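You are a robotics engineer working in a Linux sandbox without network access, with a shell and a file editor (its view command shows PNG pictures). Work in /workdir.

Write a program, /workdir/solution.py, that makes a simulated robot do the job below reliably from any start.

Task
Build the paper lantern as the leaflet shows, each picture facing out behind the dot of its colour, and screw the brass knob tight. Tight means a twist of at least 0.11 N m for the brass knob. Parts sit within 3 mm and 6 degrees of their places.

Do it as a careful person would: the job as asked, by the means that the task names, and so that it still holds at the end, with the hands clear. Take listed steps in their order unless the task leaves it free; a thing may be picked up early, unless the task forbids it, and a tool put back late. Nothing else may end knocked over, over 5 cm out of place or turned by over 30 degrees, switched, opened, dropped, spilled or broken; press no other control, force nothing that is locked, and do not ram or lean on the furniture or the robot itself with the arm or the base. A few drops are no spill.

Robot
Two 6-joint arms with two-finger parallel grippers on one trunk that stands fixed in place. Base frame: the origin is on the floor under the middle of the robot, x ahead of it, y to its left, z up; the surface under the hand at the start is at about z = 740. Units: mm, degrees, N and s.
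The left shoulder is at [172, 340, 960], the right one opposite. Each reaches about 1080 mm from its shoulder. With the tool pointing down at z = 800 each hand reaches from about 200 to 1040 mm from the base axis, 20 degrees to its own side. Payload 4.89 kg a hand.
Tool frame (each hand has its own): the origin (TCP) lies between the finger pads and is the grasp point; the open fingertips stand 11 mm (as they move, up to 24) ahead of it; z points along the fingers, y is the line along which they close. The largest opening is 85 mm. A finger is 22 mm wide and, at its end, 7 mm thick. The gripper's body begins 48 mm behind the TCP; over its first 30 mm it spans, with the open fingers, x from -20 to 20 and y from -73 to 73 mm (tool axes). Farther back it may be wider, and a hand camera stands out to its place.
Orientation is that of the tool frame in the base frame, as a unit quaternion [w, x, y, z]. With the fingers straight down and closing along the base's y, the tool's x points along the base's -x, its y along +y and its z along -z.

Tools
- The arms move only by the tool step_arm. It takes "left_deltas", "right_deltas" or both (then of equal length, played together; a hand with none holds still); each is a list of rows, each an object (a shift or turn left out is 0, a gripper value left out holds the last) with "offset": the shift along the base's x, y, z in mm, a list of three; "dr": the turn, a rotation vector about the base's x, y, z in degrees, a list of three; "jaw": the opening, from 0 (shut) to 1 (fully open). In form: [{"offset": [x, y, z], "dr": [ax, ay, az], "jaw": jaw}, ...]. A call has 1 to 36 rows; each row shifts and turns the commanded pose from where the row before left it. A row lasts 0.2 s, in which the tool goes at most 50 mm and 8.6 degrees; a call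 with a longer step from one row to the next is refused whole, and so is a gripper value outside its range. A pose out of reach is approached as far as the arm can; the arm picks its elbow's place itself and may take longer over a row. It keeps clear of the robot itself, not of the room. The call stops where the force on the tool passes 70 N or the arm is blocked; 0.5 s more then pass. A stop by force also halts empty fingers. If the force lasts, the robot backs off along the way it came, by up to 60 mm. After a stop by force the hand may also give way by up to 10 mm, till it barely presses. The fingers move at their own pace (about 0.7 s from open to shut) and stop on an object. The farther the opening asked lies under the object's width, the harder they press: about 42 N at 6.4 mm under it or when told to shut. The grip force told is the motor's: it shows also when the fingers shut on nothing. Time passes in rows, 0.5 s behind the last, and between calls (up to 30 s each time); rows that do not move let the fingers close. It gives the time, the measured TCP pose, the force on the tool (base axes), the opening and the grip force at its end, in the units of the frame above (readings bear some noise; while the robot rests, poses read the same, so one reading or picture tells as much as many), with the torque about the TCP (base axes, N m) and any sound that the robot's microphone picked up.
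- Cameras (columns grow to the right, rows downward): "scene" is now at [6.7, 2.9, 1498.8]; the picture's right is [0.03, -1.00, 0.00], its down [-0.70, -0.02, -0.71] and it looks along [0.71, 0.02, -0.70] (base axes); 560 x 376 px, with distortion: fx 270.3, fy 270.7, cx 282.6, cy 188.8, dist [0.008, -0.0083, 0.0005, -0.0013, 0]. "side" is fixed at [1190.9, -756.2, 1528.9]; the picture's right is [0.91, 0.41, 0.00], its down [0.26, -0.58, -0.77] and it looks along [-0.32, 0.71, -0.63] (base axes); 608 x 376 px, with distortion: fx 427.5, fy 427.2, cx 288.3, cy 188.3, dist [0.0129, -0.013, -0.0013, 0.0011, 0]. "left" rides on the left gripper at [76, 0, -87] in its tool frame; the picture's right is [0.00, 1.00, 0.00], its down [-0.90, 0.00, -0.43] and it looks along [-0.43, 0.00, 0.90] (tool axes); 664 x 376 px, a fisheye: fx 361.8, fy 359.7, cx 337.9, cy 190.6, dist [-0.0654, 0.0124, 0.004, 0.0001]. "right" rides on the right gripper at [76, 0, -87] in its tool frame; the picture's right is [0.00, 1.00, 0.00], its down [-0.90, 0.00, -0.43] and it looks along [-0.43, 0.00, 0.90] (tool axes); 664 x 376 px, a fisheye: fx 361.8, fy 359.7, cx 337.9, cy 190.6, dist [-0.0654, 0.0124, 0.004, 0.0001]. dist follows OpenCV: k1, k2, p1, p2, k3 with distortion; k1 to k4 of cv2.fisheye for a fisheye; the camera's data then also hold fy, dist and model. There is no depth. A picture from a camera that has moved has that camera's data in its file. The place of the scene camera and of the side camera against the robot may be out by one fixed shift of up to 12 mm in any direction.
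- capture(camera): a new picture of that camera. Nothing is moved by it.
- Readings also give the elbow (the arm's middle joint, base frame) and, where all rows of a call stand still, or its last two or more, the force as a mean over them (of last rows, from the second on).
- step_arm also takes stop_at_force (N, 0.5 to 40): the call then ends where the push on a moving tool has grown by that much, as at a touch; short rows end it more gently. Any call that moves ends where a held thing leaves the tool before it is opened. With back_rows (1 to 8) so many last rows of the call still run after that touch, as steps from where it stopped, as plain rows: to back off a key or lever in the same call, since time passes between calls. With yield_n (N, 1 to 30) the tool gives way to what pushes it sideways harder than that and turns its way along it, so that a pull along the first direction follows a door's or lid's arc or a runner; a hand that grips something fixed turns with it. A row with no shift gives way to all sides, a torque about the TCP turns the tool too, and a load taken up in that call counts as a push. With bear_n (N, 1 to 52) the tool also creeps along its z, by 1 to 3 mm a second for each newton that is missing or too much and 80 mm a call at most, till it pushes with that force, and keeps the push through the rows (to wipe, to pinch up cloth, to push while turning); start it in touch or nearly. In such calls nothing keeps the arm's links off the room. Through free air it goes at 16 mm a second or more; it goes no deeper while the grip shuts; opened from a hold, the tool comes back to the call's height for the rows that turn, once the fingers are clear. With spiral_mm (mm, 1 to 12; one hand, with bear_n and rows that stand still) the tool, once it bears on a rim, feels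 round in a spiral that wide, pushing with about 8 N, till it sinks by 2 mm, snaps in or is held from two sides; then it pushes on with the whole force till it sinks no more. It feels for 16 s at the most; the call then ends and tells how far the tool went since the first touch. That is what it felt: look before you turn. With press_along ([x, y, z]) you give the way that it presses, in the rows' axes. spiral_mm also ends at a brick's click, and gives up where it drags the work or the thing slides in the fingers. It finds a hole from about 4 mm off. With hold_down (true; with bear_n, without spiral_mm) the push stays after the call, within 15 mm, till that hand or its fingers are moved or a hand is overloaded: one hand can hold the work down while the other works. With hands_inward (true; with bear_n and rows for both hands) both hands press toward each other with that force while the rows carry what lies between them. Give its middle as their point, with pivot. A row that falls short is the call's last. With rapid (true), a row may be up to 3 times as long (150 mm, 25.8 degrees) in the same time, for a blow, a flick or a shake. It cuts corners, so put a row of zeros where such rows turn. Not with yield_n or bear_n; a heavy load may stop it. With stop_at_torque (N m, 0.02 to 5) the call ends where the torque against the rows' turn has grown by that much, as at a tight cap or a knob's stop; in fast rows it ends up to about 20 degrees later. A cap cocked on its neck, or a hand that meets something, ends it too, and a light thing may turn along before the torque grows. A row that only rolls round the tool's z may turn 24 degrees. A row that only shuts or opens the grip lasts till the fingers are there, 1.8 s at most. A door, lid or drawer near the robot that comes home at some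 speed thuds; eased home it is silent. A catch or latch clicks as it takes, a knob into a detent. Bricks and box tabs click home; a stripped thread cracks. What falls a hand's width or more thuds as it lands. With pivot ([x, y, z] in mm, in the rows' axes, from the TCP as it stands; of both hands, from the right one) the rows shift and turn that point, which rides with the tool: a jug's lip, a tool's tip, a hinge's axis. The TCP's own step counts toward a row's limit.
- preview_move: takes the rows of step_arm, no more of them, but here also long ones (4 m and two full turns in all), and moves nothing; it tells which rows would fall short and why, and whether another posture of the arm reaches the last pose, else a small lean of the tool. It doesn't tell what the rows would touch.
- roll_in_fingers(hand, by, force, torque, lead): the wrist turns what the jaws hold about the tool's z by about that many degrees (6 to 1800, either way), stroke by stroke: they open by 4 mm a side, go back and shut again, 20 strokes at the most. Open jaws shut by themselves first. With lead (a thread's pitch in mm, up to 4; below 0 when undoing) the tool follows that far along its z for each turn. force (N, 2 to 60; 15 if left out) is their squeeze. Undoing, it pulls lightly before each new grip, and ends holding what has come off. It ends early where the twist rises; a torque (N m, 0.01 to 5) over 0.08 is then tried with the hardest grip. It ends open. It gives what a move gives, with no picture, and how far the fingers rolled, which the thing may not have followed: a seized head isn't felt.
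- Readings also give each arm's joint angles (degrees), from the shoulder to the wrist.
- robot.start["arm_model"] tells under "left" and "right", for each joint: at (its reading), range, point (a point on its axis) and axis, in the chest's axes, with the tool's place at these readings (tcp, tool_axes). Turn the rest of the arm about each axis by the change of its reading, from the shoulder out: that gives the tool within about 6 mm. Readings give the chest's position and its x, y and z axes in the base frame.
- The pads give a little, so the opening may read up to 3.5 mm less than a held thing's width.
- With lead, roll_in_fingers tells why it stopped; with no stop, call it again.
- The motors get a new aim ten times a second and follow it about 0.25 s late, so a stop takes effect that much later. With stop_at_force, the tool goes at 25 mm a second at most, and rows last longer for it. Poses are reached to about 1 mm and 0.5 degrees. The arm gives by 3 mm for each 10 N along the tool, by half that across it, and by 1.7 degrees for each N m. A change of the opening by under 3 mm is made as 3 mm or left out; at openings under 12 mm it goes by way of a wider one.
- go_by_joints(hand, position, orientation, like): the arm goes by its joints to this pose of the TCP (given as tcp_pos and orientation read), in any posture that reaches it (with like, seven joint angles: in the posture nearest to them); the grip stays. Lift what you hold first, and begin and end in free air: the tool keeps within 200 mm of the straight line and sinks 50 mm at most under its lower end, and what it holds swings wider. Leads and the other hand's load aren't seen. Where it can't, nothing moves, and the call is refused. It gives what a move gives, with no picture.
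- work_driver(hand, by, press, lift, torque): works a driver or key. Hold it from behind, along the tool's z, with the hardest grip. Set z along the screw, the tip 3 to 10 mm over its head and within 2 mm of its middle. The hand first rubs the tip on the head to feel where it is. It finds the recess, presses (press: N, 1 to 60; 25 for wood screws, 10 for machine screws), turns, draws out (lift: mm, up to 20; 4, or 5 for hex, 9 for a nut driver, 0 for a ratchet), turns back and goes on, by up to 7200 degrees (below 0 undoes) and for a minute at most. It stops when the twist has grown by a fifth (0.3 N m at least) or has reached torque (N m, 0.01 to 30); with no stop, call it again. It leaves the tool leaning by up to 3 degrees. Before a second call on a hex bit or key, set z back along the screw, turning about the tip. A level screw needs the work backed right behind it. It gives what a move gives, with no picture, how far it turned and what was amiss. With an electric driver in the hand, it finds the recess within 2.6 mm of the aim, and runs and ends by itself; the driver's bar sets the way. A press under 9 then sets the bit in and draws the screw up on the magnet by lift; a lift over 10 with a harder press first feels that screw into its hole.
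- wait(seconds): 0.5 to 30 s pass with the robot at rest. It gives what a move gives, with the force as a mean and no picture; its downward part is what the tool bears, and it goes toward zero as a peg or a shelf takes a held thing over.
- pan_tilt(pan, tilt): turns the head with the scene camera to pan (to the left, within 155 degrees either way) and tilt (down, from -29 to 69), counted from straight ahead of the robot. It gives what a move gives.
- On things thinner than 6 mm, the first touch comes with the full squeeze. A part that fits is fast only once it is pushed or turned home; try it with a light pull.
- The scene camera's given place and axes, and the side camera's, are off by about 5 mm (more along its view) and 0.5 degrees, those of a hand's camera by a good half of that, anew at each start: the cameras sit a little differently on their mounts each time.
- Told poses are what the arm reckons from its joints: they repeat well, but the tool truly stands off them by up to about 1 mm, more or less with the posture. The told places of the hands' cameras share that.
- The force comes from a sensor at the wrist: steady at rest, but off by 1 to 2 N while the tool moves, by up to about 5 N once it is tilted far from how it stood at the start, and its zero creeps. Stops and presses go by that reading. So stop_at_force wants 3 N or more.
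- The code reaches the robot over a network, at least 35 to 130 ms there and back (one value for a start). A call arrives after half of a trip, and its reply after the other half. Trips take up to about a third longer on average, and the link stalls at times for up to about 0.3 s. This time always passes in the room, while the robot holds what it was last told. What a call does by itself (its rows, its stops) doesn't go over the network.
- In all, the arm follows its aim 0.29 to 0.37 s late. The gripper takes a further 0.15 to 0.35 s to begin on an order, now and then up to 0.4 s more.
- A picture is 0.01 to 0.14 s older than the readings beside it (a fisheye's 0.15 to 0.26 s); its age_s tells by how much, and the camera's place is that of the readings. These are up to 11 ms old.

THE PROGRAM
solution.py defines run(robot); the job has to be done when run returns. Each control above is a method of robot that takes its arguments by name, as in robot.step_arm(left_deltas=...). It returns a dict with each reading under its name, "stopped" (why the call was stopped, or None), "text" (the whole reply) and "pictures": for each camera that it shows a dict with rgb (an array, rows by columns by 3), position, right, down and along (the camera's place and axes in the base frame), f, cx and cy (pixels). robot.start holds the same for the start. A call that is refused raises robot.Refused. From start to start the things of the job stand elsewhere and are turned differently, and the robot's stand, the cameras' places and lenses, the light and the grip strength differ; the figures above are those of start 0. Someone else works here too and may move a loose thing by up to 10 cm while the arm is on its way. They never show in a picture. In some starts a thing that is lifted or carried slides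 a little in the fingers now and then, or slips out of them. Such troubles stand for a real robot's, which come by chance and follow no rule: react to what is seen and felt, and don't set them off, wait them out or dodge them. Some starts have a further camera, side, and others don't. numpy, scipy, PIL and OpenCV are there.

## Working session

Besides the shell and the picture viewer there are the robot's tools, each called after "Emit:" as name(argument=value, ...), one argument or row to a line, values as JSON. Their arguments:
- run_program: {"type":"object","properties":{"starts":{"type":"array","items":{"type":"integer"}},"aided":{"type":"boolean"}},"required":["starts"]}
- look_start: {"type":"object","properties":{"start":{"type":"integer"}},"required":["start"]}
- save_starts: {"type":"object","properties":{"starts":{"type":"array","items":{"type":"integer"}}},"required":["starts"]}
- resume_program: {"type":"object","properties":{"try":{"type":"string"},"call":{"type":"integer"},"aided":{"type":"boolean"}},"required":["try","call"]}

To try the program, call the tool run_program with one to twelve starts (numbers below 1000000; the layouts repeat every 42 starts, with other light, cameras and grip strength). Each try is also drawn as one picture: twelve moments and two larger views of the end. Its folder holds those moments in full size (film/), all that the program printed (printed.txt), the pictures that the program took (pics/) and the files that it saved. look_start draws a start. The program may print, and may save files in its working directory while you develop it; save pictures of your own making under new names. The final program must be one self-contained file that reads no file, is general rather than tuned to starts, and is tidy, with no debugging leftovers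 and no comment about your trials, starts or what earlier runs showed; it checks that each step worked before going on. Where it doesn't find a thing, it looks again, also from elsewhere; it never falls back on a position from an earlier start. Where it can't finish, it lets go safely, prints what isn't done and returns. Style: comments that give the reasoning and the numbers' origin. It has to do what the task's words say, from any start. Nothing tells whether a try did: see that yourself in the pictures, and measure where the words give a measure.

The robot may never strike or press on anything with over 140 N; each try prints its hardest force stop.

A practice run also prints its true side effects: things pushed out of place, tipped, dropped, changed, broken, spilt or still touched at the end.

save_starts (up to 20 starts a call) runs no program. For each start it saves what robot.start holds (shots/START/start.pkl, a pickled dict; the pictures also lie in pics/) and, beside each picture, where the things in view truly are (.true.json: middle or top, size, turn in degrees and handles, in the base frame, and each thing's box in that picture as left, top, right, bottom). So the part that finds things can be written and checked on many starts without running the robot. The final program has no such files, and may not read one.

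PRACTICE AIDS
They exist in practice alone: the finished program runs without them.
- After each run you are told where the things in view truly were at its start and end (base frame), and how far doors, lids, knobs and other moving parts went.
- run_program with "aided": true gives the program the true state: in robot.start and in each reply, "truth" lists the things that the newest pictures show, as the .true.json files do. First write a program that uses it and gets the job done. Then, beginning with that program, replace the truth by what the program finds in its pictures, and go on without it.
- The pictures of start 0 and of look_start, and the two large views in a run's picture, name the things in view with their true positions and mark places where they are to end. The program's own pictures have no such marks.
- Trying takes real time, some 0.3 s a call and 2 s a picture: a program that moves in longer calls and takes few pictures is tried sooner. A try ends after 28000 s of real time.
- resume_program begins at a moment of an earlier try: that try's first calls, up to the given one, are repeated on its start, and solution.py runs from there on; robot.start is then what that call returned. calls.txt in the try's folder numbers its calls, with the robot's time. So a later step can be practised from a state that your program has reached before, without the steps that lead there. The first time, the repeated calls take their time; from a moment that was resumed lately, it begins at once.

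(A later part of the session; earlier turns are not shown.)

```bash
cd /workdir/dev/src; cat 10_geometry.py 20_arm.py 30_vision.py
```

```text
import collections
import functools
import itertools

import cv2
import numpy as np
from scipy import ndimage, optimize
from scipy.spatial.transform import Rotation

# ----------------------------------------------------------------------------
# Poses: 4 x 4 matrices in the base frame, mm and degrees
# ----------------------------------------------------------------------------

UP = np.array([0.0, 0.0, 1.0])


def shift(x=0.0, y=0.0, z=0.0):
    T = np.eye(4)
    T[:3, 3] = x, y, z
    return T


def turn(x=0.0, y=0.0, z=0.0):
    """The turn with this rotation vector."""
    T = np.eye(4)
    T[:3, :3] = Rotation.from_rotvec([x, y, z], degrees=True).as_matrix()
    return T


def inv(T):
    return np.linalg.inv(T)


def apply(T, points):
    return np.asarray(points, float) @ T[:3, :3].T + T[:3, 3]


def unit(v):
    return v / (np.linalg.norm(v, axis=-1, keepdims=True) + 1e-12)


def rotvec(T):
    return Rotation.from_matrix(T[:3, :3]).as_rotvec(degrees=True)


def yaw_of(T):
    return np.degrees(np.arctan2(T[1, 0], T[0, 0]))


def tilt_of(T):
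    return np.degrees(np.arccos(np.clip(T[2, 2], -1, 1)))


def standing(x, y, z, yaw=0.0):
    return shift(x, y, z) @ turn(z=yaw)


def fingers_down(heading=0.0, lean=0.0):
    """Tool turn with the camera behind the fingers as seen along the heading.

    A positive lean swings the fingertips forward along the heading; the line
    along which the fingers close stays level."""
    return turn(z=heading) @ turn(y=180.0 - lean)


def between(A, B, share):
    """The pose that lies this share of the straight way from A to B."""
    T = turn(*(share * rotvec(B @ inv(A)))) @ A
    T[:3, 3] = A[:3, 3] + share * (B[:3, 3] - A[:3, 3])
    return T


def apart(A, B):
    """Distance and angle between two poses."""
    return np.linalg.norm(B[:3, 3] - A[:3, 3]), np.linalg.norm(rotvec(B @ inv(A)))


class Trouble(Exception):
    """A step did not go as planned; the text says what was seen or felt."""


# ----------------------------------------------------------------------------
# The arms: kinematics, clearance and paths
# ----------------------------------------------------------------------------

TABLE = 740.0
# Link sizes and joint ranges as in robot.start["arm_model"], without its fixed third joint.
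UPPER_ARM, FOREARM, SIDE_STEP, WRIST, TOOL = 425.0, 392.0, 134.0, 100.0, 242.0
# The ranges are cut by 5 degrees, and the elbow keeps a bend so that the arm stays in control.
JOINT_LOW = np.array([-165.0, -90.0, 10.0, -61.0, 25.0, -170.0])
JOINT_HIGH = np.array([165.0, 107.0, 159.0, 268.0, 155.0, 170.0])
MARGIN = 25.0  # kept free round a travelling arm, which cuts its corners
NEAREST = SIDE_STEP + 50  # nearer to the first axis, the arm would swing wildly
CAMERA_MOUNT = shift(76, 0, -87) @ turn(y=-25.5) @ turn(z=90)


def fingertip(gap):
    """How far the tips stand ahead of the TCP: they swing on 57 mm links, 24 shut and 11 open."""
    return 24.0 - 57.0 + np.sqrt(57.0 ** 2 - (gap / 2 - 6.0) ** 2)


def hand_balls(gap):
    """Balls (x, y, z, radius) in the tool frame that cover the gripper and its camera."""
    tip, half = fingertip(gap), gap / 2
    balls = [(0, 0, z, 42) for z in (-105, -145, -185, -225, -265)]
    balls += [(82, 0, -100, 28), (50, 0, -115, 24)]
    for s in (1, -1):
        balls += [(x, s * (half + 3.5), tip - back, 3.6) for x in (-7.5, 0, 7.5) for back in (3.6, 12, 21)]
        balls += [(0, s * (half + 10), tip - 35, 13), (0, s * (half + 18), tip - 52, 16),
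                  (0, s * 52, -66, 22), (0, s * 20, -68, 22)]
    return np.array(balls, float)


def box_balls(half, middle=(0, 0, 0)):
    """Balls that fill a box, to stand for a thing in the hand."""
    radius = min(min(half), 12.0)
    axes = [np.linspace(radius - h, h - radius, int((h - radius) // 10) + 1 + (h > radius)) for h in half]
    return np.array([(*np.add(p, middle), radius) for p in itertools.product(*axes)])


class Arm:
    """Closed-form kinematics in the elbow-up posture in which the robot starts."""

    def __init__(self, name):
        self.name = name
        self.side = 1 if name == "left" else -1
        self.foot = np.array([60.0, 420.0 * self.side, 960.0])

    def axes(self, swing):
        azimuth = -self.side * swing
        out = np.stack([np.cos(azimuth), np.sin(azimuth), 0 * azimuth], -1)
        return out, -self.side * np.cross(UP, out)

    def forward(self, joints):
        """Tool poses and balls that cover the links, for rows of joint angles."""
        q = np.radians(np.atleast_2d(joints))
        out, inward = self.axes(q[:, 0])
        a, b, c, d, e = (v[:, None] for v in (q[:, 1], q[:, 1] + q[:, 2], q[:, 1] + q[:, 2] - q[:, 3],
                                              q[:, 4], q[:, 5]))
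        elbow = self.foot + 7 * inward + UPPER_ARM * (out * np.sin(a) + UP * np.cos(a))
        wrist = elbow + FOREARM * (out * np.sin(b) + UP * np.cos(b))
        ahead = out * np.cos(c) - UP * np.sin(c)
        z = inward * np.cos(d) + self.side * np.cross(ahead, inward) * np.sin(d)
        x = -ahead * np.cos(e) + self.side * np.cross(z, ahead) * np.sin(e)
        knuckle = wrist + (SIDE_STEP - 7) * inward
        T = np.tile(np.eye(4), (len(q), 1, 1))
        T[:, :3] = np.stack([x, np.cross(z, x), z, knuckle + WRIST * ahead + TOOL * z], -1)
        links = [(self.foot + 138 * inward, elbow + 131 * inward, 85, 12), (elbow, wrist, 45, 15),
                 (elbow + 20 * inward, elbow + 140 * inward, 62, 4), (wrist - 20 * inward, knuckle, 45, 5),
                 (knuckle - 10 * ahead, knuckle + WRIST * ahead, 42, 4)]
        balls = [np.c_[p + s * (r - p), np.full(len(q), radius)]
                 for p, r, radius, count in links for s in np.linspace(0, 1, count)]
        return T, np.stack(balls, 1)

    def hub(self, T):
        """The wrist's last joint as seen from the arm's foot, and its distance from the first axis."""
        hub = T[..., :3, 3] - TOOL * T[..., :3, 2] - self.foot
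        return hub, np.hypot(hub[..., 0], hub[..., 1])

    def joints(self, T, slack=0.0):
        """Joint angles for a tool pose, or None where it is out of reach or range."""
        z, (hub, radius) = T[:3, 2], self.hub(T)
        if radius < NEAREST:
            return None
        swing = -self.side * np.arctan2(hub[1], hub[0]) - np.arcsin(SIDE_STEP / radius)
        out, inward = self.axes(swing)
        ahead = unit(self.side * np.cross(inward, z))
        wrist = hub - WRIST * ahead
        r, h = wrist @ out, wrist[2]
        cos_elbow = (r * r + h * h - UPPER_ARM ** 2 - FOREARM ** 2) / (2 * UPPER_ARM * FOREARM)
        if abs(cos_elbow) >= 1:
            return None
        elbow = np.arccos(cos_elbow)
        shoulder = np.arctan2(r, h) - np.arctan2(FOREARM * np.sin(elbow), UPPER_ARM + FOREARM * cos_elbow)
        pitch = np.arctan2(-ahead[2], ahead @ out)
        roll = np.arctan2(self.side * np.cross(z, ahead) @ T[:3, 0], -ahead @ T[:3, 0])
        q = np.degrees([swing, shoulder, elbow, shoulder + elbow - pitch, np.arccos(z @ inward), roll])
        return q if np.all((q >= JOINT_LOW - slack) & (q <= JOINT_HIGH + slack)) else None

    def balls(self, joints, tool_balls):
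        T, links = self.forward(joints)
        centres = tool_balls[:, :3] @ T[:, :3, :3].transpose(0, 2, 1) + T[:, None, :3, 3]
        radii = np.broadcast_to(tool_balls[:, 3:], centres.shape[:2] + (1,))
        return np.concatenate([links, np.concatenate([centres, radii], -1)], 1)


class Room:
    """What an arm must keep clear of: solids (pose, half sizes, round or not) and the other arm's balls."""

    def __init__(self, solids, others):
        self.solids = [(inv(T), np.array(half, float), is_round) for T, half, is_round in solids]
        self.others = others

    def clearance(self, balls):
        """The least gap for each set of balls."""
        return self.gaps(balls).min(1)

    def gaps(self, balls):
        centres, radii = balls[..., :3], balls[..., 3]
        squares = ((centres ** 2).sum(-1)[..., None] + (self.others[:, :3] ** 2).sum(-1)
                   - 2 * centres @ self.others[:, :3].T)
        gap = (np.sqrt(np.maximum(squares, 0)) - self.others[:, 3]).min(-1)
        for into, half, is_round in self.solids:
            gap = np.minimum(gap, distance_to_solid(apply(into, centres), half, is_round))
        return gap - radii


def distance_to_solid(points, half, is_round):
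    """From points in its own frame to a box or an upright cylinder; below 0 inside."""
    over = np.abs(points) - half
    if is_round:
        over = np.stack([np.hypot(points[..., 0], points[..., 1]) - half[0], over[..., 2]], -1)
    return np.sqrt((np.maximum(over, 0) ** 2).sum(-1)) + np.minimum(over.max(-1), 0)


def joint_line(a, b, step):
    # The roll moves nothing far from the tool, so it counts for a quarter.
    count = int(np.max(np.abs(b - a) * [1, 1, 1, 0.6, 0.5, 0.25]) / step) + 2
    return np.linspace(a, b, count)


def way_up(arm, T, tool_balls, room):
    """Joint angles along the line straight up from a pose, for as long as that gains room up to the margin."""
    heights = np.arange(0, 81, 10)
    line = list(itertools.takewhile(lambda q: q is not None, (arm.joints(shift(z=z) @ T, 2.0) for z in heights)))
    if not line:
        return []
    gaps = np.minimum(room.clearance(arm.balls(line, tool_balls)), MARGIN)
    return line[:np.argmax(gaps - 0.1 * heights[:len(line)]) + 1]


def find_path(arm, start, goal, tool_balls, room):
    """Joint angles to pass through from start to goal, or None.

    Where an end lies nearer to something than the margin, the gap has to grow
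    from there. A blocked straight way is bent by one or two points, raised
    ones first."""
    ends = room.clearance(arm.balls([start, goal], tool_balls))

    def free(a, b):
        q = joint_line(a, b, 1.2)
        need = MARGIN
        for end, gap in zip((start, goal), ends):
            need = np.minimum(need, gap - 1.5 + 0.8 * np.abs(q - end)[:, :3].max(1))
        return (arm.hub(arm.forward(q)[0])[1].min() >= NEAREST
                and np.all(room.clearance(arm.balls(q, tool_balls)) >= need))

    if free(start, goal):
        return [goal]

    def raised(q, by):
        # Lifting the shoulder raises the hand; the wrist takes the turn back.
        return np.clip(q + [0, -by, 0, -by, 0, 0], JOINT_LOW, JOINT_HIGH)

    rng = np.random.default_rng(0)
    options = []
    for by in (3, 6, 9, 13, 18, 24, 30):
        options += [[raised((start + goal) / 2, by)], [raised(start, by), raised(goal, by)],
                    [raised(start, by)], [raised(goal, by)]]
    for spread in np.linspace(0.3, 1.5, 150):
        options.append([np.clip(raised(start + share * (goal - start), rng.uniform(0, 30))
                                + spread * rng.normal(0, [12, 8, 15, 15, 8, 10]), JOINT_LOW, JOINT_HIGH)
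                        for share in np.sort(rng.uniform(0, 1, rng.integers(1, 3)))])
    for points in options:
        way = [start, *points, goal]
        if all(free(a, b) for a, b in zip(way, way[1:])):
            return way[1:]
    return None


# ----------------------------------------------------------------------------
# Vision: shapes are fitted to the edges in the pictures of the hand cameras
# ----------------------------------------------------------------------------

CORNERS = np.array(list(itertools.product((-1, 1), repeat=3)), float)
DIRECTIONS = 8
# Measured colours as log(red / green), log(blue / green) and log(green) against the table's: mean and spread.
MATERIALS = {
    "table": ((0.0, 0.01, -0.05), (0.03, 0.035, 0.3)),
    "slate": ((0.13, 0.22, -0.8), (0.04, 0.05, 0.4)),
    "dark wood": ((0.49, -0.08, -0.7), (0.07, 0.11, 0.45)),
    "holder": ((0.39, -0.14, 0.0), (0.04, 0.06, 0.25)),
    "pale wood": ((0.27, -0.08, 0.35), (0.04, 0.05, 0.25)),
    "white": ((0.18, 0.08, 0.45), (0.04, 0.05, 0.2)),
    "glass": ((0.09, 0.12, 0.22), (0.04, 0.05, 0.2)),
    "brass": ((0.35, -0.85, -0.15), (0.09, 0.28, 0.45)),
    "other": ((0.2, 0.0, -0.3), (0.3, 0.4, 0.8)),
}


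def finger_blocks(gap):
    """Boxes (pose in the tool frame, half sizes) round the pads and the links behind them."""
    tip, half = fingertip(gap), gap / 2
    return [(shift(0, s * (half + out), tip - back), np.array(size)) for s in (1, -1)
            for out, back, size in ((4, 20, (12, 5, 21)), (12, 43, (15, 12, 20)), (20, 58, (20, 19, 13)))]


class View:
    """A fisheye picture with the told poses of camera and tool, and the opening at that time."""

    def __init__(self, picture, hand):
        self.rgb = np.asarray(picture["rgb"])
        self.size = np.array(self.rgb.shape[1::-1])
        self.focal = np.array([picture["f"], picture["fy"]])
        self.centre = np.array([picture["cx"], picture["cy"]])
        self.dist = np.array(picture["dist"], float)
        self.told = shift(*picture["position"])
        u, _, vt = np.linalg.svd(np.array([picture["right"], picture["down"], picture["along"]]).T)
        self.told[:3, :3] = u @ vt
        self.hand, self.tool, self.gap, self.correction = hand, hand.told, hand.gap, hand.correction
        self.smooth = cv2.GaussianBlur(np.float32(self.rgb), (0, 0), 0.7)

    @property
    def pose(self):
        return self.correction @ self.hand.arm_error @ self.told @ self.hand.camera_error

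    @property
    def blocks(self):
        tool = self.correction @ self.hand.arm_error @ self.tool
        return [(tool @ T, half) for T, half in finger_blocks(self.gap)]

    def project(self, points):
        """Pixels of points in the camera's frame."""
        radius = np.hypot(points[..., 0], points[..., 1]) + 1e-9
        angle = np.arctan2(radius, points[..., 2])
        bent = angle * np.polyval([*self.dist[::-1], 1.0], angle ** 2)
        return points[..., :2] * (bent / radius)[..., None] * self.focal + self.centre

    def pixels(self, points):
        return self.project(apply(inv(self.pose), points))

    def rays(self, pixels):
        flat = (np.asarray(pixels, float) - self.centre) / self.focal
        bent = np.linalg.norm(flat, axis=-1, keepdims=True) + 1e-9
        angle = bent
        for _ in range(6):
            angle = bent / np.polyval([*self.dist[::-1], 1.0], angle ** 2)
        return np.concatenate([flat / bent * np.sin(angle), np.cos(angle)], -1) @ self.pose[:3, :3].T

    def on_level(self, pixels, z):
        rays, eye = self.rays(pixels), self.pose[:3, 3]
        return eye + rays * (z - eye[2]) / np.minimum(rays[..., 2:], -0.05)

    def inside(self, pixels, margin=4):
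        return np.all((pixels >= margin) & (pixels <= self.size - 1 - margin), -1)

    def shows(self, points, blocks=()):
        """Which points lie in the picture with no finger or block in front of them."""
        points = np.atleast_2d(points)
        result = self.inside(self.pixels(points))
        result[result] = ~hidden(points[result], self.pose[:3, 3], [*self.blocks, *blocks])
        return result

    def tints(self):
        """Colours against the green table's, which takes out the light and the camera's colour cast."""
        greenness = self.smooth[..., 1] - self.smooth[..., ::2].max(2)
        table = np.median(self.smooth[greenness >= min(5.0, np.percentile(greenness, 95))], 0)
        red, green, blue = np.log((self.smooth + 6) / (table + 6)).transpose(2, 0, 1)
        return np.stack([red - green, blue - green, green], -1)

    def materials(self):
        """How likely each pixel is to show each material."""
        odds = np.array([np.exp(-0.5 * (((self.tints - np.float32(mean)) / np.float32(spread)) ** 2).sum(2))
                         / np.prod(spread, dtype=np.float32) for mean, spread in MATERIALS.values()])
        return dict(zip(MATERIALS, (odds / (odds.sum(0) + 1e-9)).astype(np.float16)))

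    def shares(self, points, materials):
        """How likely each point is to show one of the materials."""
        u, v = np.clip(self.pixels(points) + 0.5, 0, self.size - 1).astype(int).T
        return sum(self.materials[name][v, u].astype(float) for name in materials)

    def edge_maps(self):
        """For each direction, how clearly (0 to 1) an edge with that normal passes near each pixel."""
        level = cv2.blur(self.smooth.mean(2), (5, 5))[..., None] + 30.0
        gx, gy = (cv2.Sobel(self.smooth, cv2.CV_32F, *order) / (8 * level) for order in ((1, 0), (0, 1)))
        a, b = (gx * gx - gy * gy).sum(2), 2 * (gx * gy).sum(2)
        strength = np.hypot(a, b) + 1e-9
        clear = strength / (strength + 0.05 ** 2)
        maps = []
        for angle in np.arange(DIRECTIONS) * 2 * np.pi / DIRECTIONS:
            match = np.maximum(a * np.cos(angle) + b * np.sin(angle), 0) / strength
            maps.append(cv2.GaussianBlur(clear * match ** 2, (0, 0), 1.0))
        return np.array(maps, np.float16)

    def edginess(self, pixels, normals):
        """How clearly an edge with its normal passes through each pixel; the pixels may come in many sets."""
        u, v = (np.clip(pixels[..., k] + 0.5, 0, self.size[k] - 1).astype(np.int32) for k in (0, 1))
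        direction = np.round(np.arctan2(normals[:, 1], normals[:, 0]) * DIRECTIONS / np.pi).astype(int)
        return self.edge_maps[direction % DIRECTIONS, v, u].astype(np.float32)

    def find_edges(self, pixels, normals, reach):
        """For each pixel, the offset along its normal to the best edge near it, and how clear that is."""
        steps = np.arange(-reach - 1.0, reach + 1.01, 0.5)
        along = normals[:, ::-1] * [1, -1]
        line = pixels[:, None] + steps[:, None] * normals[:, None]
        profile = np.mean([sample(self.smooth, line + k * along[:, None]) for k in (-1.2, 0, 1.2)], 0)
        slope = np.linalg.norm(profile[:, 2:] - profile[:, :-2], axis=-1)
        left, middle, right = slope[:, :-2], slope[:, 1:-1], slope[:, 2:]
        contrast = middle / (profile[:, 2:-2].mean(-1) + 30.0)
        clear = contrast ** 2 / (contrast ** 2 + 0.04 ** 2) * ((middle >= left) & (middle > right))
        offsets = steps[2:-2] + 0.25 * (right - left) / np.maximum(2 * middle - left - right, 1e-6)
        best = np.argmax(clear * np.exp(-0.5 * (steps[2:-2] / reach) ** 2), 1)[:, None]
        clear = np.take_along_axis(clear, best, 1)[:, 0]
        return np.where(clear > 0, np.take_along_axis(offsets, best, 1)[:, 0], 0.0), clear


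def sample(image, pixels):
    pixels = np.asarray(pixels, np.float32)
    return cv2.remap(image, pixels[..., 0], pixels[..., 1], cv2.INTER_CUBIC, borderMode=cv2.BORDER_REPLICATE)


def hidden(points, eye, blocks):
    """Which points have one of the boxes between them and the eye."""
    result, rays = np.zeros(len(points), bool), unit(points - eye)
    for T, half in blocks:
        # Only rays that pass through the ball round a box can meet it.
        middle = T[:3, 3] - eye
        near = np.flatnonzero((rays @ middle) ** 2 > middle @ middle - half @ half)
        if len(near):
            start = (points[near] - T[:3, 3]) @ T[:3, :3]
            way = (eye - points[near]) @ T[:3, :3] + 1e-9
            a, b = (-half - start) / way, (half - start) / way
            result[near] |= np.maximum(np.minimum(a, b).max(1), 0) < np.minimum(np.maximum(a, b).min(1), 1)
    return result


class Shape:
    """Short pieces of edge, each with the normals of the faces that meet in it, and boxes that hide them."""

    def __init__(self, spacing=3.0):
        self.spacing = spacing
        self.pieces = np.zeros((0, 4, 3))  # middle, span, two normals
        self.sharp = np.zeros(0, bool)
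        self.blocks = []

    def line(self, a, b, first, second, sharp=True):
        a, b = np.array(a, float), np.array(b, float)
        count = max(1, round(np.linalg.norm(b - a) / self.spacing))
        pieces = [(a + (k + 0.5) / count * (b - a), (b - a) / count, first, second) for k in range(count)]
        self.pieces = np.concatenate([self.pieces, np.array(pieces, float)])
        self.sharp = np.append(self.sharp, [sharp] * count)
        return self

    def mark(self, corners, normal=UP):
        """A closed outline on a flat face."""
        for a, b in zip(corners, np.roll(corners, 1, 0)):
            self.line(a, b, normal, normal)
        return self

    def box(self, half_x, half_y, low, high, x=0.0, y=0.0):
        middle, half = np.array([x, y, (low + high) / 2]), np.array([half_x, half_y, (high - low) / 2])
        for along, first, second in (np.roll(np.eye(3), k, 0) for k in range(3)):
            for s, t in itertools.product((1, -1), repeat=2):
                edge = middle + (s * first + t * second) * half
                self.line(edge - along * half, edge + along * half, s * first, t * second)
        return self.block(half_x, half_y, low, high, x, y)

    def block(self, half_x, half_y, low, high, x=0.0, y=0.0):
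        # A little smaller than the thing, so that it does not hide the edges on its own surface.
        self.blocks.append((shift(x, y, (low + high) / 2), np.array([half_x, half_y, (high - low) / 2]) - 0.15))
        return self

    def lathe(self, profile, sectors=40):
        """A turned body; the profile (radius, height) runs from the bottom round the outside to the top."""
        profile = np.array(profile, float)
        normals = unit(np.diff(profile, axis=0)[:, ::-1] * [1, -1])
        step = 2 * np.pi / sectors

        def swung(pair, angle):
            return pair[0] * np.cos(angle), pair[0] * np.sin(angle), pair[1]

        for angle in np.arange(sectors) * step:
            for a, b, normal in zip(profile, profile[1:], normals):
                if abs(normal[0]) > 0.1:
                    self.line(swung(a, angle), swung(b, angle), swung(normal, angle - step / 2),
                              swung(normal, angle + step / 2), sharp=False)
            for a, below, above in zip(profile[1:], normals, normals[1:]):
                self.line(swung(a, angle - step / 2), swung(a, angle + step / 2), swung(below, angle),
                          swung(above, angle), sharp=below @ above < 0.5)
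        return self

    def add(self, other, T):
        pieces = other.pieces @ T[:3, :3].T
        pieces[:, 0] += T[:3, 3]
        self.pieces = np.concatenate([self.pieces, pieces])
        self.sharp = np.append(self.sharp, other.sharp)
        self.blocks += [(T @ B, half) for B, half in other.blocks]
        return self

    def outline(self, view, into_camera, blocks=()):
        """The pieces that a view shows: points in the shape's frame, pixels, normals and lengths in the picture."""
        eye = inv(into_camera)[:3, 3]
        front = np.einsum("nkj,nj->nk", self.pieces[:, 2:], eye - self.pieces[:, 0]) > 0
        pieces = self.pieces[(front[:, 0] != front[:, 1]) | (front[:, 0] & self.sharp)]
        from_world = inv(view.pose @ into_camera)
        blocks = self.blocks + [(from_world @ T, half) for T, half in [*view.blocks, *blocks]]
        pixels = view.project(apply(into_camera, pieces[:, 0]))
        keep = view.inside(pixels) & ~hidden(pieces[:, 0], eye, blocks)
        pieces, pixels = pieces[keep], pixels[keep]
        span = view.project(apply(into_camera, pieces[:, 0] + pieces[:, 1])) - pixels
        return pieces[:, 0], pixels, unit(span[:, ::-1] * [1, -1]), np.linalg.norm(span, axis=1)


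def rectangle(half_x, half_y, z, x=0.0, y=0.0):
    return [(x + s * half_x, y + t * half_y, z) for s, t in ((1, 1), (-1, 1), (-1, -1), (1, -1))]


def circle(radius, z, x=0.0, y=0.0, count=16):
    # The corners lie a little outside, so that the middles of the sides lie on the circle.
    radius /= np.cos(np.pi / count)
    return [(x + radius * np.cos(a), y + radius * np.sin(a), z) for a in np.arange(count) * 2 * np.pi / count]


def sweep(shape, views, poses, reach, blocks=()):
    """Shift each pose by up to reach along x and y; gives the one that lies best on edges."""
    nearest = min(np.linalg.norm(view.pose[:3, 3] - poses[0][:3, 3]) / view.focal[0] for view in views)
    steps = np.linspace(-reach, reach, 2 * int(reach / (2 * nearest)) + 3)  # about two pixels apart
    grid = np.array(list(itertools.product(steps, steps)), np.float32)
    best = poses[0], 0.0
    for T in poses:
        total, weight = np.zeros(len(grid)), 30.0
        for view in views:
            points, pixels, normals, lengths = shape.outline(view, inv(view.pose) @ T, blocks)
            chosen = np.random.default_rng(0).permutation(len(points))[:120]
            if len(chosen) < 8:
                continue
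            points, pixels, normals, lengths = apply(T, points[chosen]), pixels[chosen], normals[chosen], lengths[chosen]
            slopes = np.array([view.pixels(points + axis) - pixels for axis in np.eye(2, 3)], np.float32)
            total += view.edginess(pixels.astype(np.float32) + np.tensordot(grid, slopes, 1), normals) @ lengths
            weight += lengths.sum()
        total *= 1 - 0.15 * (grid ** 2).sum(1) / reach ** 2  # of two fits that are as good, the nearer wins
        if total.max() / weight > best[1]:
            best = shift(*grid[total.argmax()]) @ T, total.max() / weight
    return best[0]


def adjust(shape, views, place, spreads, blocks=(), reaches=(3.0, 2.0, 1.5, 1.5)):
    """Find the values for which place(values, view), the shape's pose in the camera's frame, lies on edges.

    spreads says how far each value may be expected to lie from zero. Also gives
    their support: the share of the visible outline that has an edge on it."""
    spreads = np.array(spreads, float)
    values, free = np.zeros(len(spreads)), np.flatnonzero(spreads)
    for reach in reaches:
        rows = [np.zeros((0, len(free) + 4))]
        for view in views:
            points, pixels, normals, lengths = shape.outline(view, place(values, view), blocks)
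            if len(points):
                slopes = [((view.project(apply(place(values + 0.05 * np.eye(len(values))[k], view), points))
                            - pixels) * normals).sum(1) / 0.05 for k in free]
                # An edge is good to 0.45 pixels, and closer than 200 mm the shapes' own errors show.
                # Such errors run along whole edges: a long outline tells no more than 20 single points.
                slack = max(1.0, 200 / np.median(np.linalg.norm(apply(place(values, view), points), axis=1)))
                offsets, clear = view.find_edges(pixels, normals, reach * slack)
                worth = 20 * lengths / (lengths.sum() + 200) / 0.45 ** 2
                rows.append(np.column_stack([*np.divide([*slopes, offsets], slack), clear, lengths, worth]))
        rows = np.concatenate(rows)
        slopes, (offsets, clear, lengths, worth) = rows[:, :-4], rows[:, -4:].T
        change = np.zeros(len(free))
        for scale in np.linspace(0.5 * reach, 0.5, 5):
            weights = clear * worth / (1 + ((offsets - slopes @ change) / scale) ** 2)
            change = np.linalg.solve(slopes.T * weights @ slopes + np.diag(spreads[free] ** -2),
                                     slopes.T * weights @ offsets - values[free] / spreads[free] ** 2)
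        values[free] += change
    on_edge = clear * (np.abs(offsets - slopes @ change) < 1.0)
    return values, on_edge @ lengths / (lengths.sum() + 10.0)


def small_move(values):
    return shift(*values[:3]) @ turn(*values[3:6])


def refine(shape, views, T, spreads, blocks=(), about=None, **options):
    """Fit a pose, shifting and turning it in its own frame or in the frame `about`; gives pose and support."""
    about = T if about is None else about
    rest = inv(about) @ T
    values, support = adjust(shape, views, lambda values, view: inv(view.pose) @ about @ small_move(values) @ rest,
                             spreads, blocks, **options)
    return about @ small_move(values) @ rest, support
```

```bash
cd /workdir/dev/src; cat 40_shapes.py 50_bench.py
```

```text
# ----------------------------------------------------------------------------
# The kit. Sizes are measured in close pictures; each origin is the middle of the thing's underside.
# ----------------------------------------------------------------------------

PITCH = 48.0  # from the lantern's axis to the middle of a side
BASE_TOP = 17.5
SOCKET_DEPTH = 10.5
DOT = (58.6, 0.0, BASE_TOP + 0.5)
QUARTERS = [turn(z=a) for a in (0, 90, 180, 270)]
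SOCKETS = [T @ shift(-PITCH, -PITCH, 7) for T in QUARTERS]  # in the base's frame; grooves face the next posts
POST_SLOTS = [shift(0, y, 7) for y in (-75, -25, 25, 75)]  # in the holder's frame
PANEL_SLOTS = [shift(x, 0, 6) for x in (-54, 54)]
BOARD = shift(0, -21.5, 135) @ turn(x=-30)  # the middle of the leaflet's face on its stand
# A knob on its side rests on collar and bulb, its tip 13 degrees down along x.
KNOB_LYING = shift(z=11.2) @ turn(y=103) @ turn(z=180) @ shift(z=-16.5)


class Kind:
    """What is known of a kind of thing.

    solids (pose, half sizes, round or not) cover it. patches (height over the
    table, materials, distance to the outline) tell how it looks from above when
    it rests there in the pose `rest`; that look repeats after `period` degrees."""

    def __init__(self, name, shape, solids, patches=(), period=90, rest=np.eye(4)):
        self.name, self.shape, self.solids = name, shape, solids
        self.patches, self.period, self.rest = patches, period, rest
        self.radius = max(np.abs(apply(T, CORNERS * half)[:, :2]).max() for T, half, _ in solids)


def cuboid(half_x, half_y, low, high, x=0.0, y=0.0, is_round=False):
    return shift(x, y, (low + high) / 2), np.array([half_x, half_y, (high - low) / 2]), is_round


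def cylinder(radius, low, high):
    return cuboid(radius, radius, low, high, is_round=True)


def oblong(half_x, half_y):
    return lambda x, y: np.maximum(abs(x) - half_x, abs(y) - half_y)


def repeated(shape, turns=QUARTERS):
    return functools.reduce(lambda whole, T: whole.add(shape, T), turns, Shape())


def base_kind():
    shape = repeated(Shape().mark(rectangle(6, 6, BASE_TOP, PITCH, PITCH)).mark(circle(5.55, DOT[2], DOT[0])))
    shape.box(66, 66, 2, BASE_TOP).lathe([(0, BASE_TOP), (23.3, BASE_TOP), (23.3, 25.5), (19.7, 25.5), (19.7, 25)])
    ring = repeated(Shape().block(1.45, 5.6, BASE_TOP, 25.5, 21.3), [turn(z=a) for a in range(0, 360, 30)])
    shape.add(ring, np.eye(4))
    return Kind("base", shape, [cuboid(66, 66, 0, BASE_TOP), cylinder(23.3, 0, 25.5)],
                [(BASE_TOP, ["slate"], oblong(66, 66))])


def leaflet_kind():
    shape = Shape(8.0).add(Shape(8.0).box(210, 1.5, -150, 150, y=1.5), BOARD)
    solids = [(BOARD @ shift(y=1.5), np.array([210, 2, 150]), False), cuboid(168, 97, 0, 6), cuboid(125, 55, 0, 110, y=42),
              cuboid(125, 30, 0, 230, y=52)]
    # Only the board's lower edge lies in the same place on the table from wherever it is seen.
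    edge = (5, ["white"], lambda x, y: np.where(y < -66, np.maximum(abs(x) - 210, -96 - y), np.inf))
    return Kind("leaflet", shape, solids, [edge], 360)


def post_kind(grooves=QUARTERS[:2]):
    """Its grooves face along its x and y; tenons stand out at both ends."""
    groove = Shape().mark([(9, 2.7, 16), (9, 2.7, 121), (9, -2.7, 121), (9, -2.7, 16)], (1, 0, 0))
    shape = repeated(groove, grooves).box(8.9, 8.9, 11, 121).box(5, 5, 2, 11).box(4.5, 4.5, 121, 127)
    return Kind("post", shape.mark(rectangle(2.4, 2.4, 130)).block(3, 3, 127, 130),
                [cuboid(9, 9, 0, 121), cuboid(4.5, 4.5, 121, 130)], period=360)


def panel_kind():
    """Its picture faces along its -y."""
    window = Shape().mark([(36.3, 2.1, 12), (36.3, 2.1, 96), (-36.3, 2.1, 96), (-36.3, 2.1, 12)], (0, 1, 0))
    shape = repeated(window, QUARTERS[::2]).box(42.5, 2.1, 0, 107.6)
    return Kind("panel", shape, [cuboid(42.5, 2.1, 0, 108)], period=360)


def frame_kind():
    side = Shape().mark(rectangle(5, 5, 10.5, PITCH, PITCH)).block(11, 60, 0, 10.5, 49)
    for x, s in ((60, 1), (38, -1)):
        side.line((x, -x, 10.5), (x, x, 10.5), UP, (s, 0, 0)).line((x, -x, 0), (x, x, 0), -UP, (s, 0, 0))
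    return Kind("frame", repeated(side), [(T @ shift(49, 0, 5.5), np.array([11, 60, 5.5]), False) for T in QUARTERS],
                [(10.5, ["dark wood"], lambda x, y: abs(np.maximum(abs(x), abs(y)) - 49) - 11)])


def lid_kind():
    slots = Shape()
    for x in (22, 28, 34):
        slots.mark(rectangle(1.15, 14, 12, x))
    shape = repeated(slots).box(42, 42, 7.3, 12).box(13, 13, 12, 25).lathe([(2.9, 25), (2.9, 34), (0, 34)], 12)
    return Kind("lid", shape, [cuboid(42, 42, 0, 12), cuboid(13, 13, 12, 25), cylinder(3, 25, 35)],
                [(12, ["pale wood"], oblong(42, 42))])


def knob_kind(rest, period):
    shape = repeated(Shape().block(8.7, 8.7, 0, 12).block(5.5, 5.5, 18, 26), [np.eye(4), turn(z=45)])
    shape.add(Shape(2.0).lathe([(0, 0), (12.4, 0), (12.4, 12), (4.5, 12), (4.8, 14), (8.6, 18), (10.2, 21),
                                (9.3, 24), (7.7, 27), (4, 30), (0, 33)], 28), np.eye(4))
    return Kind("knob", shape, [cylinder(12.4, 0, 12), cylinder(10, 12, 33)],
                [(12, ["brass"], lambda x, y: np.hypot(x, y) - 13)], period, rest)


BASE, LEAFLET, POST, PANEL, FRAME, LID = (make() for make in (base_kind, leaflet_kind, post_kind, panel_kind,
                                                              frame_kind, lid_kind))
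PLAIN_POST = post_kind(grooves=())  # stands for a post until its grooves have been seen
KNOB, LYING_KNOB = knob_kind(np.eye(4), 0), knob_kind(KNOB_LYING, 360)
CANDLE = Kind("candle", Shape().lathe([(0, 0), (19.1, 0), (19.1, 31.8), (0, 31.8)]).block(13, 13, 0, 31.8)
              .lathe([(2.9, 31.8), (4, 37.5), (0.5, 50)], 12),
              [cylinder(19, 0, 32), cylinder(4, 32, 50)], [(32, ["white"], lambda x, y: np.hypot(x, y) - 19)], 0)
CHIMNEY = Kind("chimney", Shape().lathe([(24.2, 0), (27.5, 0), (27.5, 66), (24.2, 66), (24.2, 65)]),
               [cylinder(27.5, 0, 66)], [(66, ["glass", "white"], lambda x, y: abs(np.hypot(x, y) - 25.8) - 2.5)], 0)
POST_HOLDER = Kind("post holder", Shape().box(22.3, 101, 0, 15.2), [cuboid(22.3, 101, 0, 15.2)],
                   [(15, ["holder", "pale wood", "dark wood"], oblong(22, 101)),
                    (110, ["dark wood"], lambda x, y: np.maximum(abs(x), abs(abs(abs(y) - 50) - 25)) - 9)], 180)
PANEL_HOLDER = Kind("panel holder", Shape().box(109, 24.2, 0, 25.5), [cuboid(109, 24.2, 0, 25.5)],
                    [(25.5, ["holder", "pale wood"], oblong(109, 24))], 180)
# For each holder: the parts that it takes, its slots and their depth.
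HOLDERS = {POST_HOLDER: (POST, POST_SLOTS, 8.2), PANEL_HOLDER: (PANEL, PANEL_SLOTS, 19.5)}


def filled(holder, parts):
    """The kind of a holder with these parts (kind, pose in the holder's frame) standing in it."""
    shape = Shape().add(holder.shape, np.eye(4))
    for kind, T in parts:
        shape.add(kind.shape, T)
    return Kind(holder.name, shape, holder.solids, holder.patches, holder.period)


# ----------------------------------------------------------------------------
# Finding things on the table
# ----------------------------------------------------------------------------

CELL = 3.0


def likely_places(kind, views, blocks, area, count):
    """The places in an area (x from, to, y from, to) where the pictures best match the kind's patches of colour."""
    cells = int(1.42 * kind.radius / CELL) + 6
    x, y = np.meshgrid(*(np.arange(low - cells * CELL, high + cells * CELL, CELL) for low, high in (area[:2], area[2:])),
                       indexing="ij")
    plans = []
    for z, materials, _ in kind.patches:
        points = np.stack([x.ravel(), y.ravel(), np.full(x.size, TABLE + z)], -1)
        total, number = np.zeros(x.size), np.full(x.size, 0.15)
        for view in views:
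            seen = view.shows(points, blocks)
            total[seen] += view.shares(points[seen], materials)
            number[seen] += 1
        plans.append((total / number).reshape(x.shape).astype(np.float32))
    across = CELL * (np.mgrid[-cells:cells + 1, -cells:cells + 1].transpose(1, 2, 0) @ np.eye(2, 3))
    yaws = np.arange(0, kind.period, 4.0) if kind.radius > 35 else [0.0]
    scores = np.zeros((len(yaws), *x.shape), np.float32)
    for k, yaw in enumerate(yaws):
        for plan, (_, _, distance) in zip(plans, kind.patches):
            gap = distance(*apply(turn(z=-yaw), across).transpose(2, 0, 1)[:2])
            inside, around = gap < 0, (gap > 4) & (gap < 14)
            scores[k] += cv2.filter2D(plan, -1, inside / inside.sum() - around / around.sum()) / len(plans)
    best, places = np.pad(scores.max(0)[cells:-cells, cells:-cells], cells, constant_values=-1), []
    for _ in range(count):
        i, j = np.unravel_index(best.argmax(), best.shape)
        places.append((standing(x[i, j], y[i, j], TABLE, yaws[scores[:, i, j].argmax()]), best[i, j]))
        best[np.hypot(x - x[i, j], y - y[i, j]) < max(0.5 * kind.radius, 20)] = -1
    return places


def settle(kind, views, guesses, reach, blocks):
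    """From rough places on the table (before the kind's rest pose) to the fitted pose and its support."""
    views = [view for view in views if view.inside(view.pixels(guesses[0][:3, 3]), -150)]
    if not views:
        return guesses[0] @ kind.rest, 0.0
    pose = sweep(kind.shape, views, [T @ kind.rest for T in guesses], reach, blocks)
    return refine(kind.shape, views, pose, [3, 3, 0, 0, 0, 3 * (kind.period > 0)], blocks, pose @ inv(kind.rest))


def find(kind, views, blocks, area):
    """The pose at which colours and edges speak most for a thing of this kind, and how much (0 to 1)."""
    turns = [0] if not kind.period else range(0, 360, 15) if kind.radius < 35 else (0, -1.5, 1.5, -3, 3)
    slides = (0, -45, 45, -90, 90) if kind is LEAFLET else (0,)  # its colour says little about where it ends
    places = likely_places(kind, views, blocks, area, 5)
    best = places[0][0], 0.0
    for T, colour in places:
        if colour > max(best[1], 0.08):
            guesses = [T @ shift(x) @ turn(z=a) for x in slides for a in turns]
            pose, support = settle(kind, views, guesses, 6 + 0.12 * kind.radius, blocks)
            best = max(best, (pose, colour * support), key=lambda option: option[1])
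    return best
# ----------------------------------------------------------------------------
# The hands, and what is known to stand on the table
# ----------------------------------------------------------------------------

OPEN = 85.0
LOW_THINGS = TABLE + 55  # free travel stays above this, so a small part that was moved unseen is not hit


class Lost(Trouble):
    """A part is not in the fingers, or not where it was last seen."""


class Hand:
    """An arm with its gripper and camera, and their latest readings."""

    def __init__(self, robot, name):
        self.robot, self.name, self.arm = robot, name, Arm(name)
        # The told poses are off: the camera's on its mount, the arm's as a whole, and with its posture.
        self.camera_error, self.arm_error, self.correction = np.eye(4), np.eye(4), np.eye(4)
        self.parking = shift(330, 430 * self.arm.side, 1130) @ fingers_down()  # high up beside the trunk
        self.load, self.grip = None, None  # the thing in the fingers, and the tool's pose in its frame
        self.read(robot.start)

    def read(self, reply):
        w, x, y, z = reply[f"{self.name}_orientation"]
        self.told = shift(*reply[f"{self.name}_tcp_pos"])
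        self.told[:3, :3] = Rotation.from_quat([x, y, z, w]).as_matrix()
        self.joints = np.delete(reply[f"{self.name}_joint angles"], 2)
        self.gap = reply[f"{self.name}_finger_gap"]
        self.torque = np.array(reply[f"{self.name}_wrist_torque"])

    @property
    def pose(self):
        return self.correction @ self.arm_error @ self.told

    def play(self, rows, **options):
        """Run rows in calls of the greatest length; gives why they were stopped, or None."""
        for first in range(0, len(rows), 36):
            reply = self.robot.step_arm(**{f"{self.name}_deltas": rows[first:first + 36]}, **options)
            self.read(reply)
            if self.load:
                self.load.pose = self.pose @ inv(self.grip)
                if not self.holds(self.load):
                    thing, self.load = self.load, None
                    raise Lost(f"the {thing.name} has left the fingers")
            if reply["stopped"]:
                return reply["stopped"]
        return None

    def holds(self, thing):
        """Whether the opening is the thing's width; the pads give by up to 3.5 mm."""
        return -min(3.8, thing.kind.width / 2) < self.gap - thing.kind.width < 2.5

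    def rows(self, poses, step=45.0, angle=8.0):
        """Rows that lead through the poses; they start from the measured pose, which takes out its error."""
        rows = []
        for A, B in zip([self.pose, *poses], poses):
            count = int(max(np.divide(apart(A, B), (step, angle)))) + 1
            rows += [{"offset": list((B[:3, 3] - A[:3, 3]) / count), "dr": list(rotvec(B @ inv(A)) / count)}
                     for _ in range(count)]
        return rows

    def move(self, *poses, step=45.0, opening=None):
        """Go through free air, and come to rest for a picture."""
        rows = self.rows(poses, step) + [{}, {}]
        if opening is not None:
            rows[0]["jaw"] = opening / OPEN
        stopped = self.play(rows)
        if stopped or apart(self.pose, poses[-1])[0] > 12:
            raise Trouble(f"the {self.name} arm did not get through: {stopped}")

    def feel(self, T, step, force):
        """Go straight to a pose unless something is touched; gives whether it was."""
        return bool(self.play(self.rows([T], step, 2.0) + [{}], stop_at_force=force))

    def rise(self, by):
        self.move(shift(z=by) @ self.pose, step=12)

    def jaw(self, opening):
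        self.play([{"jaw": opening / OPEN}])

    def look(self):
        return View(self.robot.capture(camera=self.name)["pictures"][self.name], self)

    def balls(self, opening=0.0):
        balls = [hand_balls(max(self.gap, opening))]
        for T, half, _ in self.load.kind.solids if self.load else ():
            filling = box_balls(half)
            balls.append(np.c_[apply(inv(self.grip) @ T, filling[:, :3]), filling[:, 3]])
        return np.concatenate(balls)


# Where a thing can be put: its pose there, how deep it sinks into the fit, and the things that form the fit.
Place = collections.namedtuple("Place", "pose entry supports")


class Thing:
    def __init__(self, kind, pose, place=None):
        self.kind, self.pose, self.name = kind, pose, kind.name
        self.place = place or Place(pose, 0.0, ())

    @property
    def solids(self):
        return [(self.pose @ T, half, is_round) for T, half, is_round in self.kind.solids]

    @property
    def blocks(self):
        return [(self.pose @ T, half) for T, half in self.kind.shape.blocks]

    @property
    def heights(self):
        """Its lowest and its highest point."""
        z = [apply(T, CORNERS * half)[:, 2] for T, half, _ in self.solids]
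        return np.min(z), np.max(z)


def slab(top):
    return cuboid(750, 900, 0, top, x=950)


def aimed(point, distance, heading, lean, sideways=0.0):
    """The tool pose from which the camera sees a point at that distance, in the middle or so far aside."""
    T = fingers_down(heading, lean)
    return shift(*point - apply(T @ CAMERA_MOUNT @ turn(y=sideways), (0, 0, distance))) @ T


class Bench:
    """The two hands and the things round them. One hand works while the other is parked."""

    def __init__(self, robot):
        self.hands = [Hand(robot, "left"), Hand(robot, "right")]
        self.things = []
        self.area, self.walls = None, []  # of the table, and beside it
        self.unknown = []  # solids that stand for what has not been looked at yet
        self.views = []  # the pictures of the table as it was found

    def all(self, *kinds):
        return [thing for thing in self.things if thing.kind in kinds]

    def blocks(self, *without):
        return [block for thing in self.things if thing not in without for block in thing.blocks]

    def room(self, hand, *without, floor=TABLE - 1.5):
        other = self.hands[hand is self.hands[0]]
        solids = [solid for thing in self.things if thing not in without for solid in thing.solids]
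        return Room([slab(floor), *self.walls, *self.unknown, *solids],
                    other.arm.balls(other.arm.joints(other.parking), hand_balls(OPEN))[0])

    def way(self, hand, T, opening=0.0):
        """Tool poses along a free way to T, or None. It leaves and enters tight spots from straight above."""
        room, balls = self.room(hand, hand.load, floor=LOW_THINGS), hand.balls(opening)
        up = way_up(hand.arm, hand.pose, balls, room) or [hand.joints]
        down = way_up(hand.arm, T, balls, room)[::-1]
        across = find_path(hand.arm, up[-1], down[0], balls, room) if down else None
        if across is None:
            return None
        corners, poses = up + across + down[1:], []
        for a, b in zip(corners, corners[1:]):
            distance, angle = apart(*hand.arm.forward([a, b])[0])
            count = int(max(np.abs(b - a).max() / 7, distance / 38, angle / 7)) + 2
            poses += list(hand.arm.forward(np.linspace(a, b, count))[0][1:])
        return poses[:-1] + [T]

    def park(self, hand):
        if apart(hand.pose, hand.parking)[0] > 20:
            way = self.way(hand, hand.parking)
            if way is None:
                raise Trouble(f"the {hand.name} arm finds no free way back")
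            hand.move(*way)

    def travel(self, hand, T, opening=None):
        """Take a hand to a pose round all that is known; gives whether there was a way."""
        self.park(self.hands[hand is self.hands[0]])
        hand.correction = np.eye(4)
        way = self.way(hand, T, opening or 0.0)
        if way:
            hand.move(*way, opening=opening)
        return bool(way)

    def viewpoints(self, hand, poses):
        """Those of the poses that the open hand reaches with room to spare."""
        reached = [(T, q) for T in poses for q in [hand.arm.joints(T)] if q is not None]
        if not reached:
            return []
        balls = hand.arm.balls([q for _, q in reached], hand_balls(OPEN))
        gaps = self.room(hand, floor=LOW_THINGS).clearance(balls)
        return [T for (T, _), gap in zip(reached, gaps) if gap > 25]

    def look_at(self, points, normals, distance, *without, tried=()):
        """A picture from where the most of these surface points show most squarely, and not as in those tried."""
        blocks, options = self.blocks(*without), []
        poses = [aimed(points.mean(0), *aim) for aim in itertools.product(
            (distance, 1.3 * distance), range(0, 360, 20), (-40, -25, -10, 5, 20, 35), (-20, 0, 20))]
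        for hand in self.hands:
            for T in self.viewpoints(hand, poses):
                camera = T @ CAMERA_MOUNT
                if all(np.linalg.norm(view.pose[:3, 3] - camera[:3, 3]) > 70 for view in tried):
                    x, y, z = apply(inv(camera), points).T
                    # The picture spans about 50 degrees to each side and 29 up and down.
                    seen = (abs(x) < z) & (abs(y) < 0.48 * z) & ~hidden(
                        points, camera[:3, 3], blocks + [(T @ B, half) for B, half in finger_blocks(OPEN)])
                    facing = np.clip((unit(camera[:3, 3] - points) * normals).sum(1), 0, 0.7)
                    effort = 1 + apart(hand.pose, T)[0] / 4000 + apart(hand.pose, T)[1] / 1000
                    options.append((np.sum(seen * facing / np.sqrt(abs(z))) / effort, hand, T))
        for _, hand, T in sorted(options, key=lambda option: -option[0])[:20]:
            if self.travel(hand, T, OPEN):
                return hand.look()
        raise Trouble("no camera can be brought to look at " + str(np.round(points.mean(0))))
```

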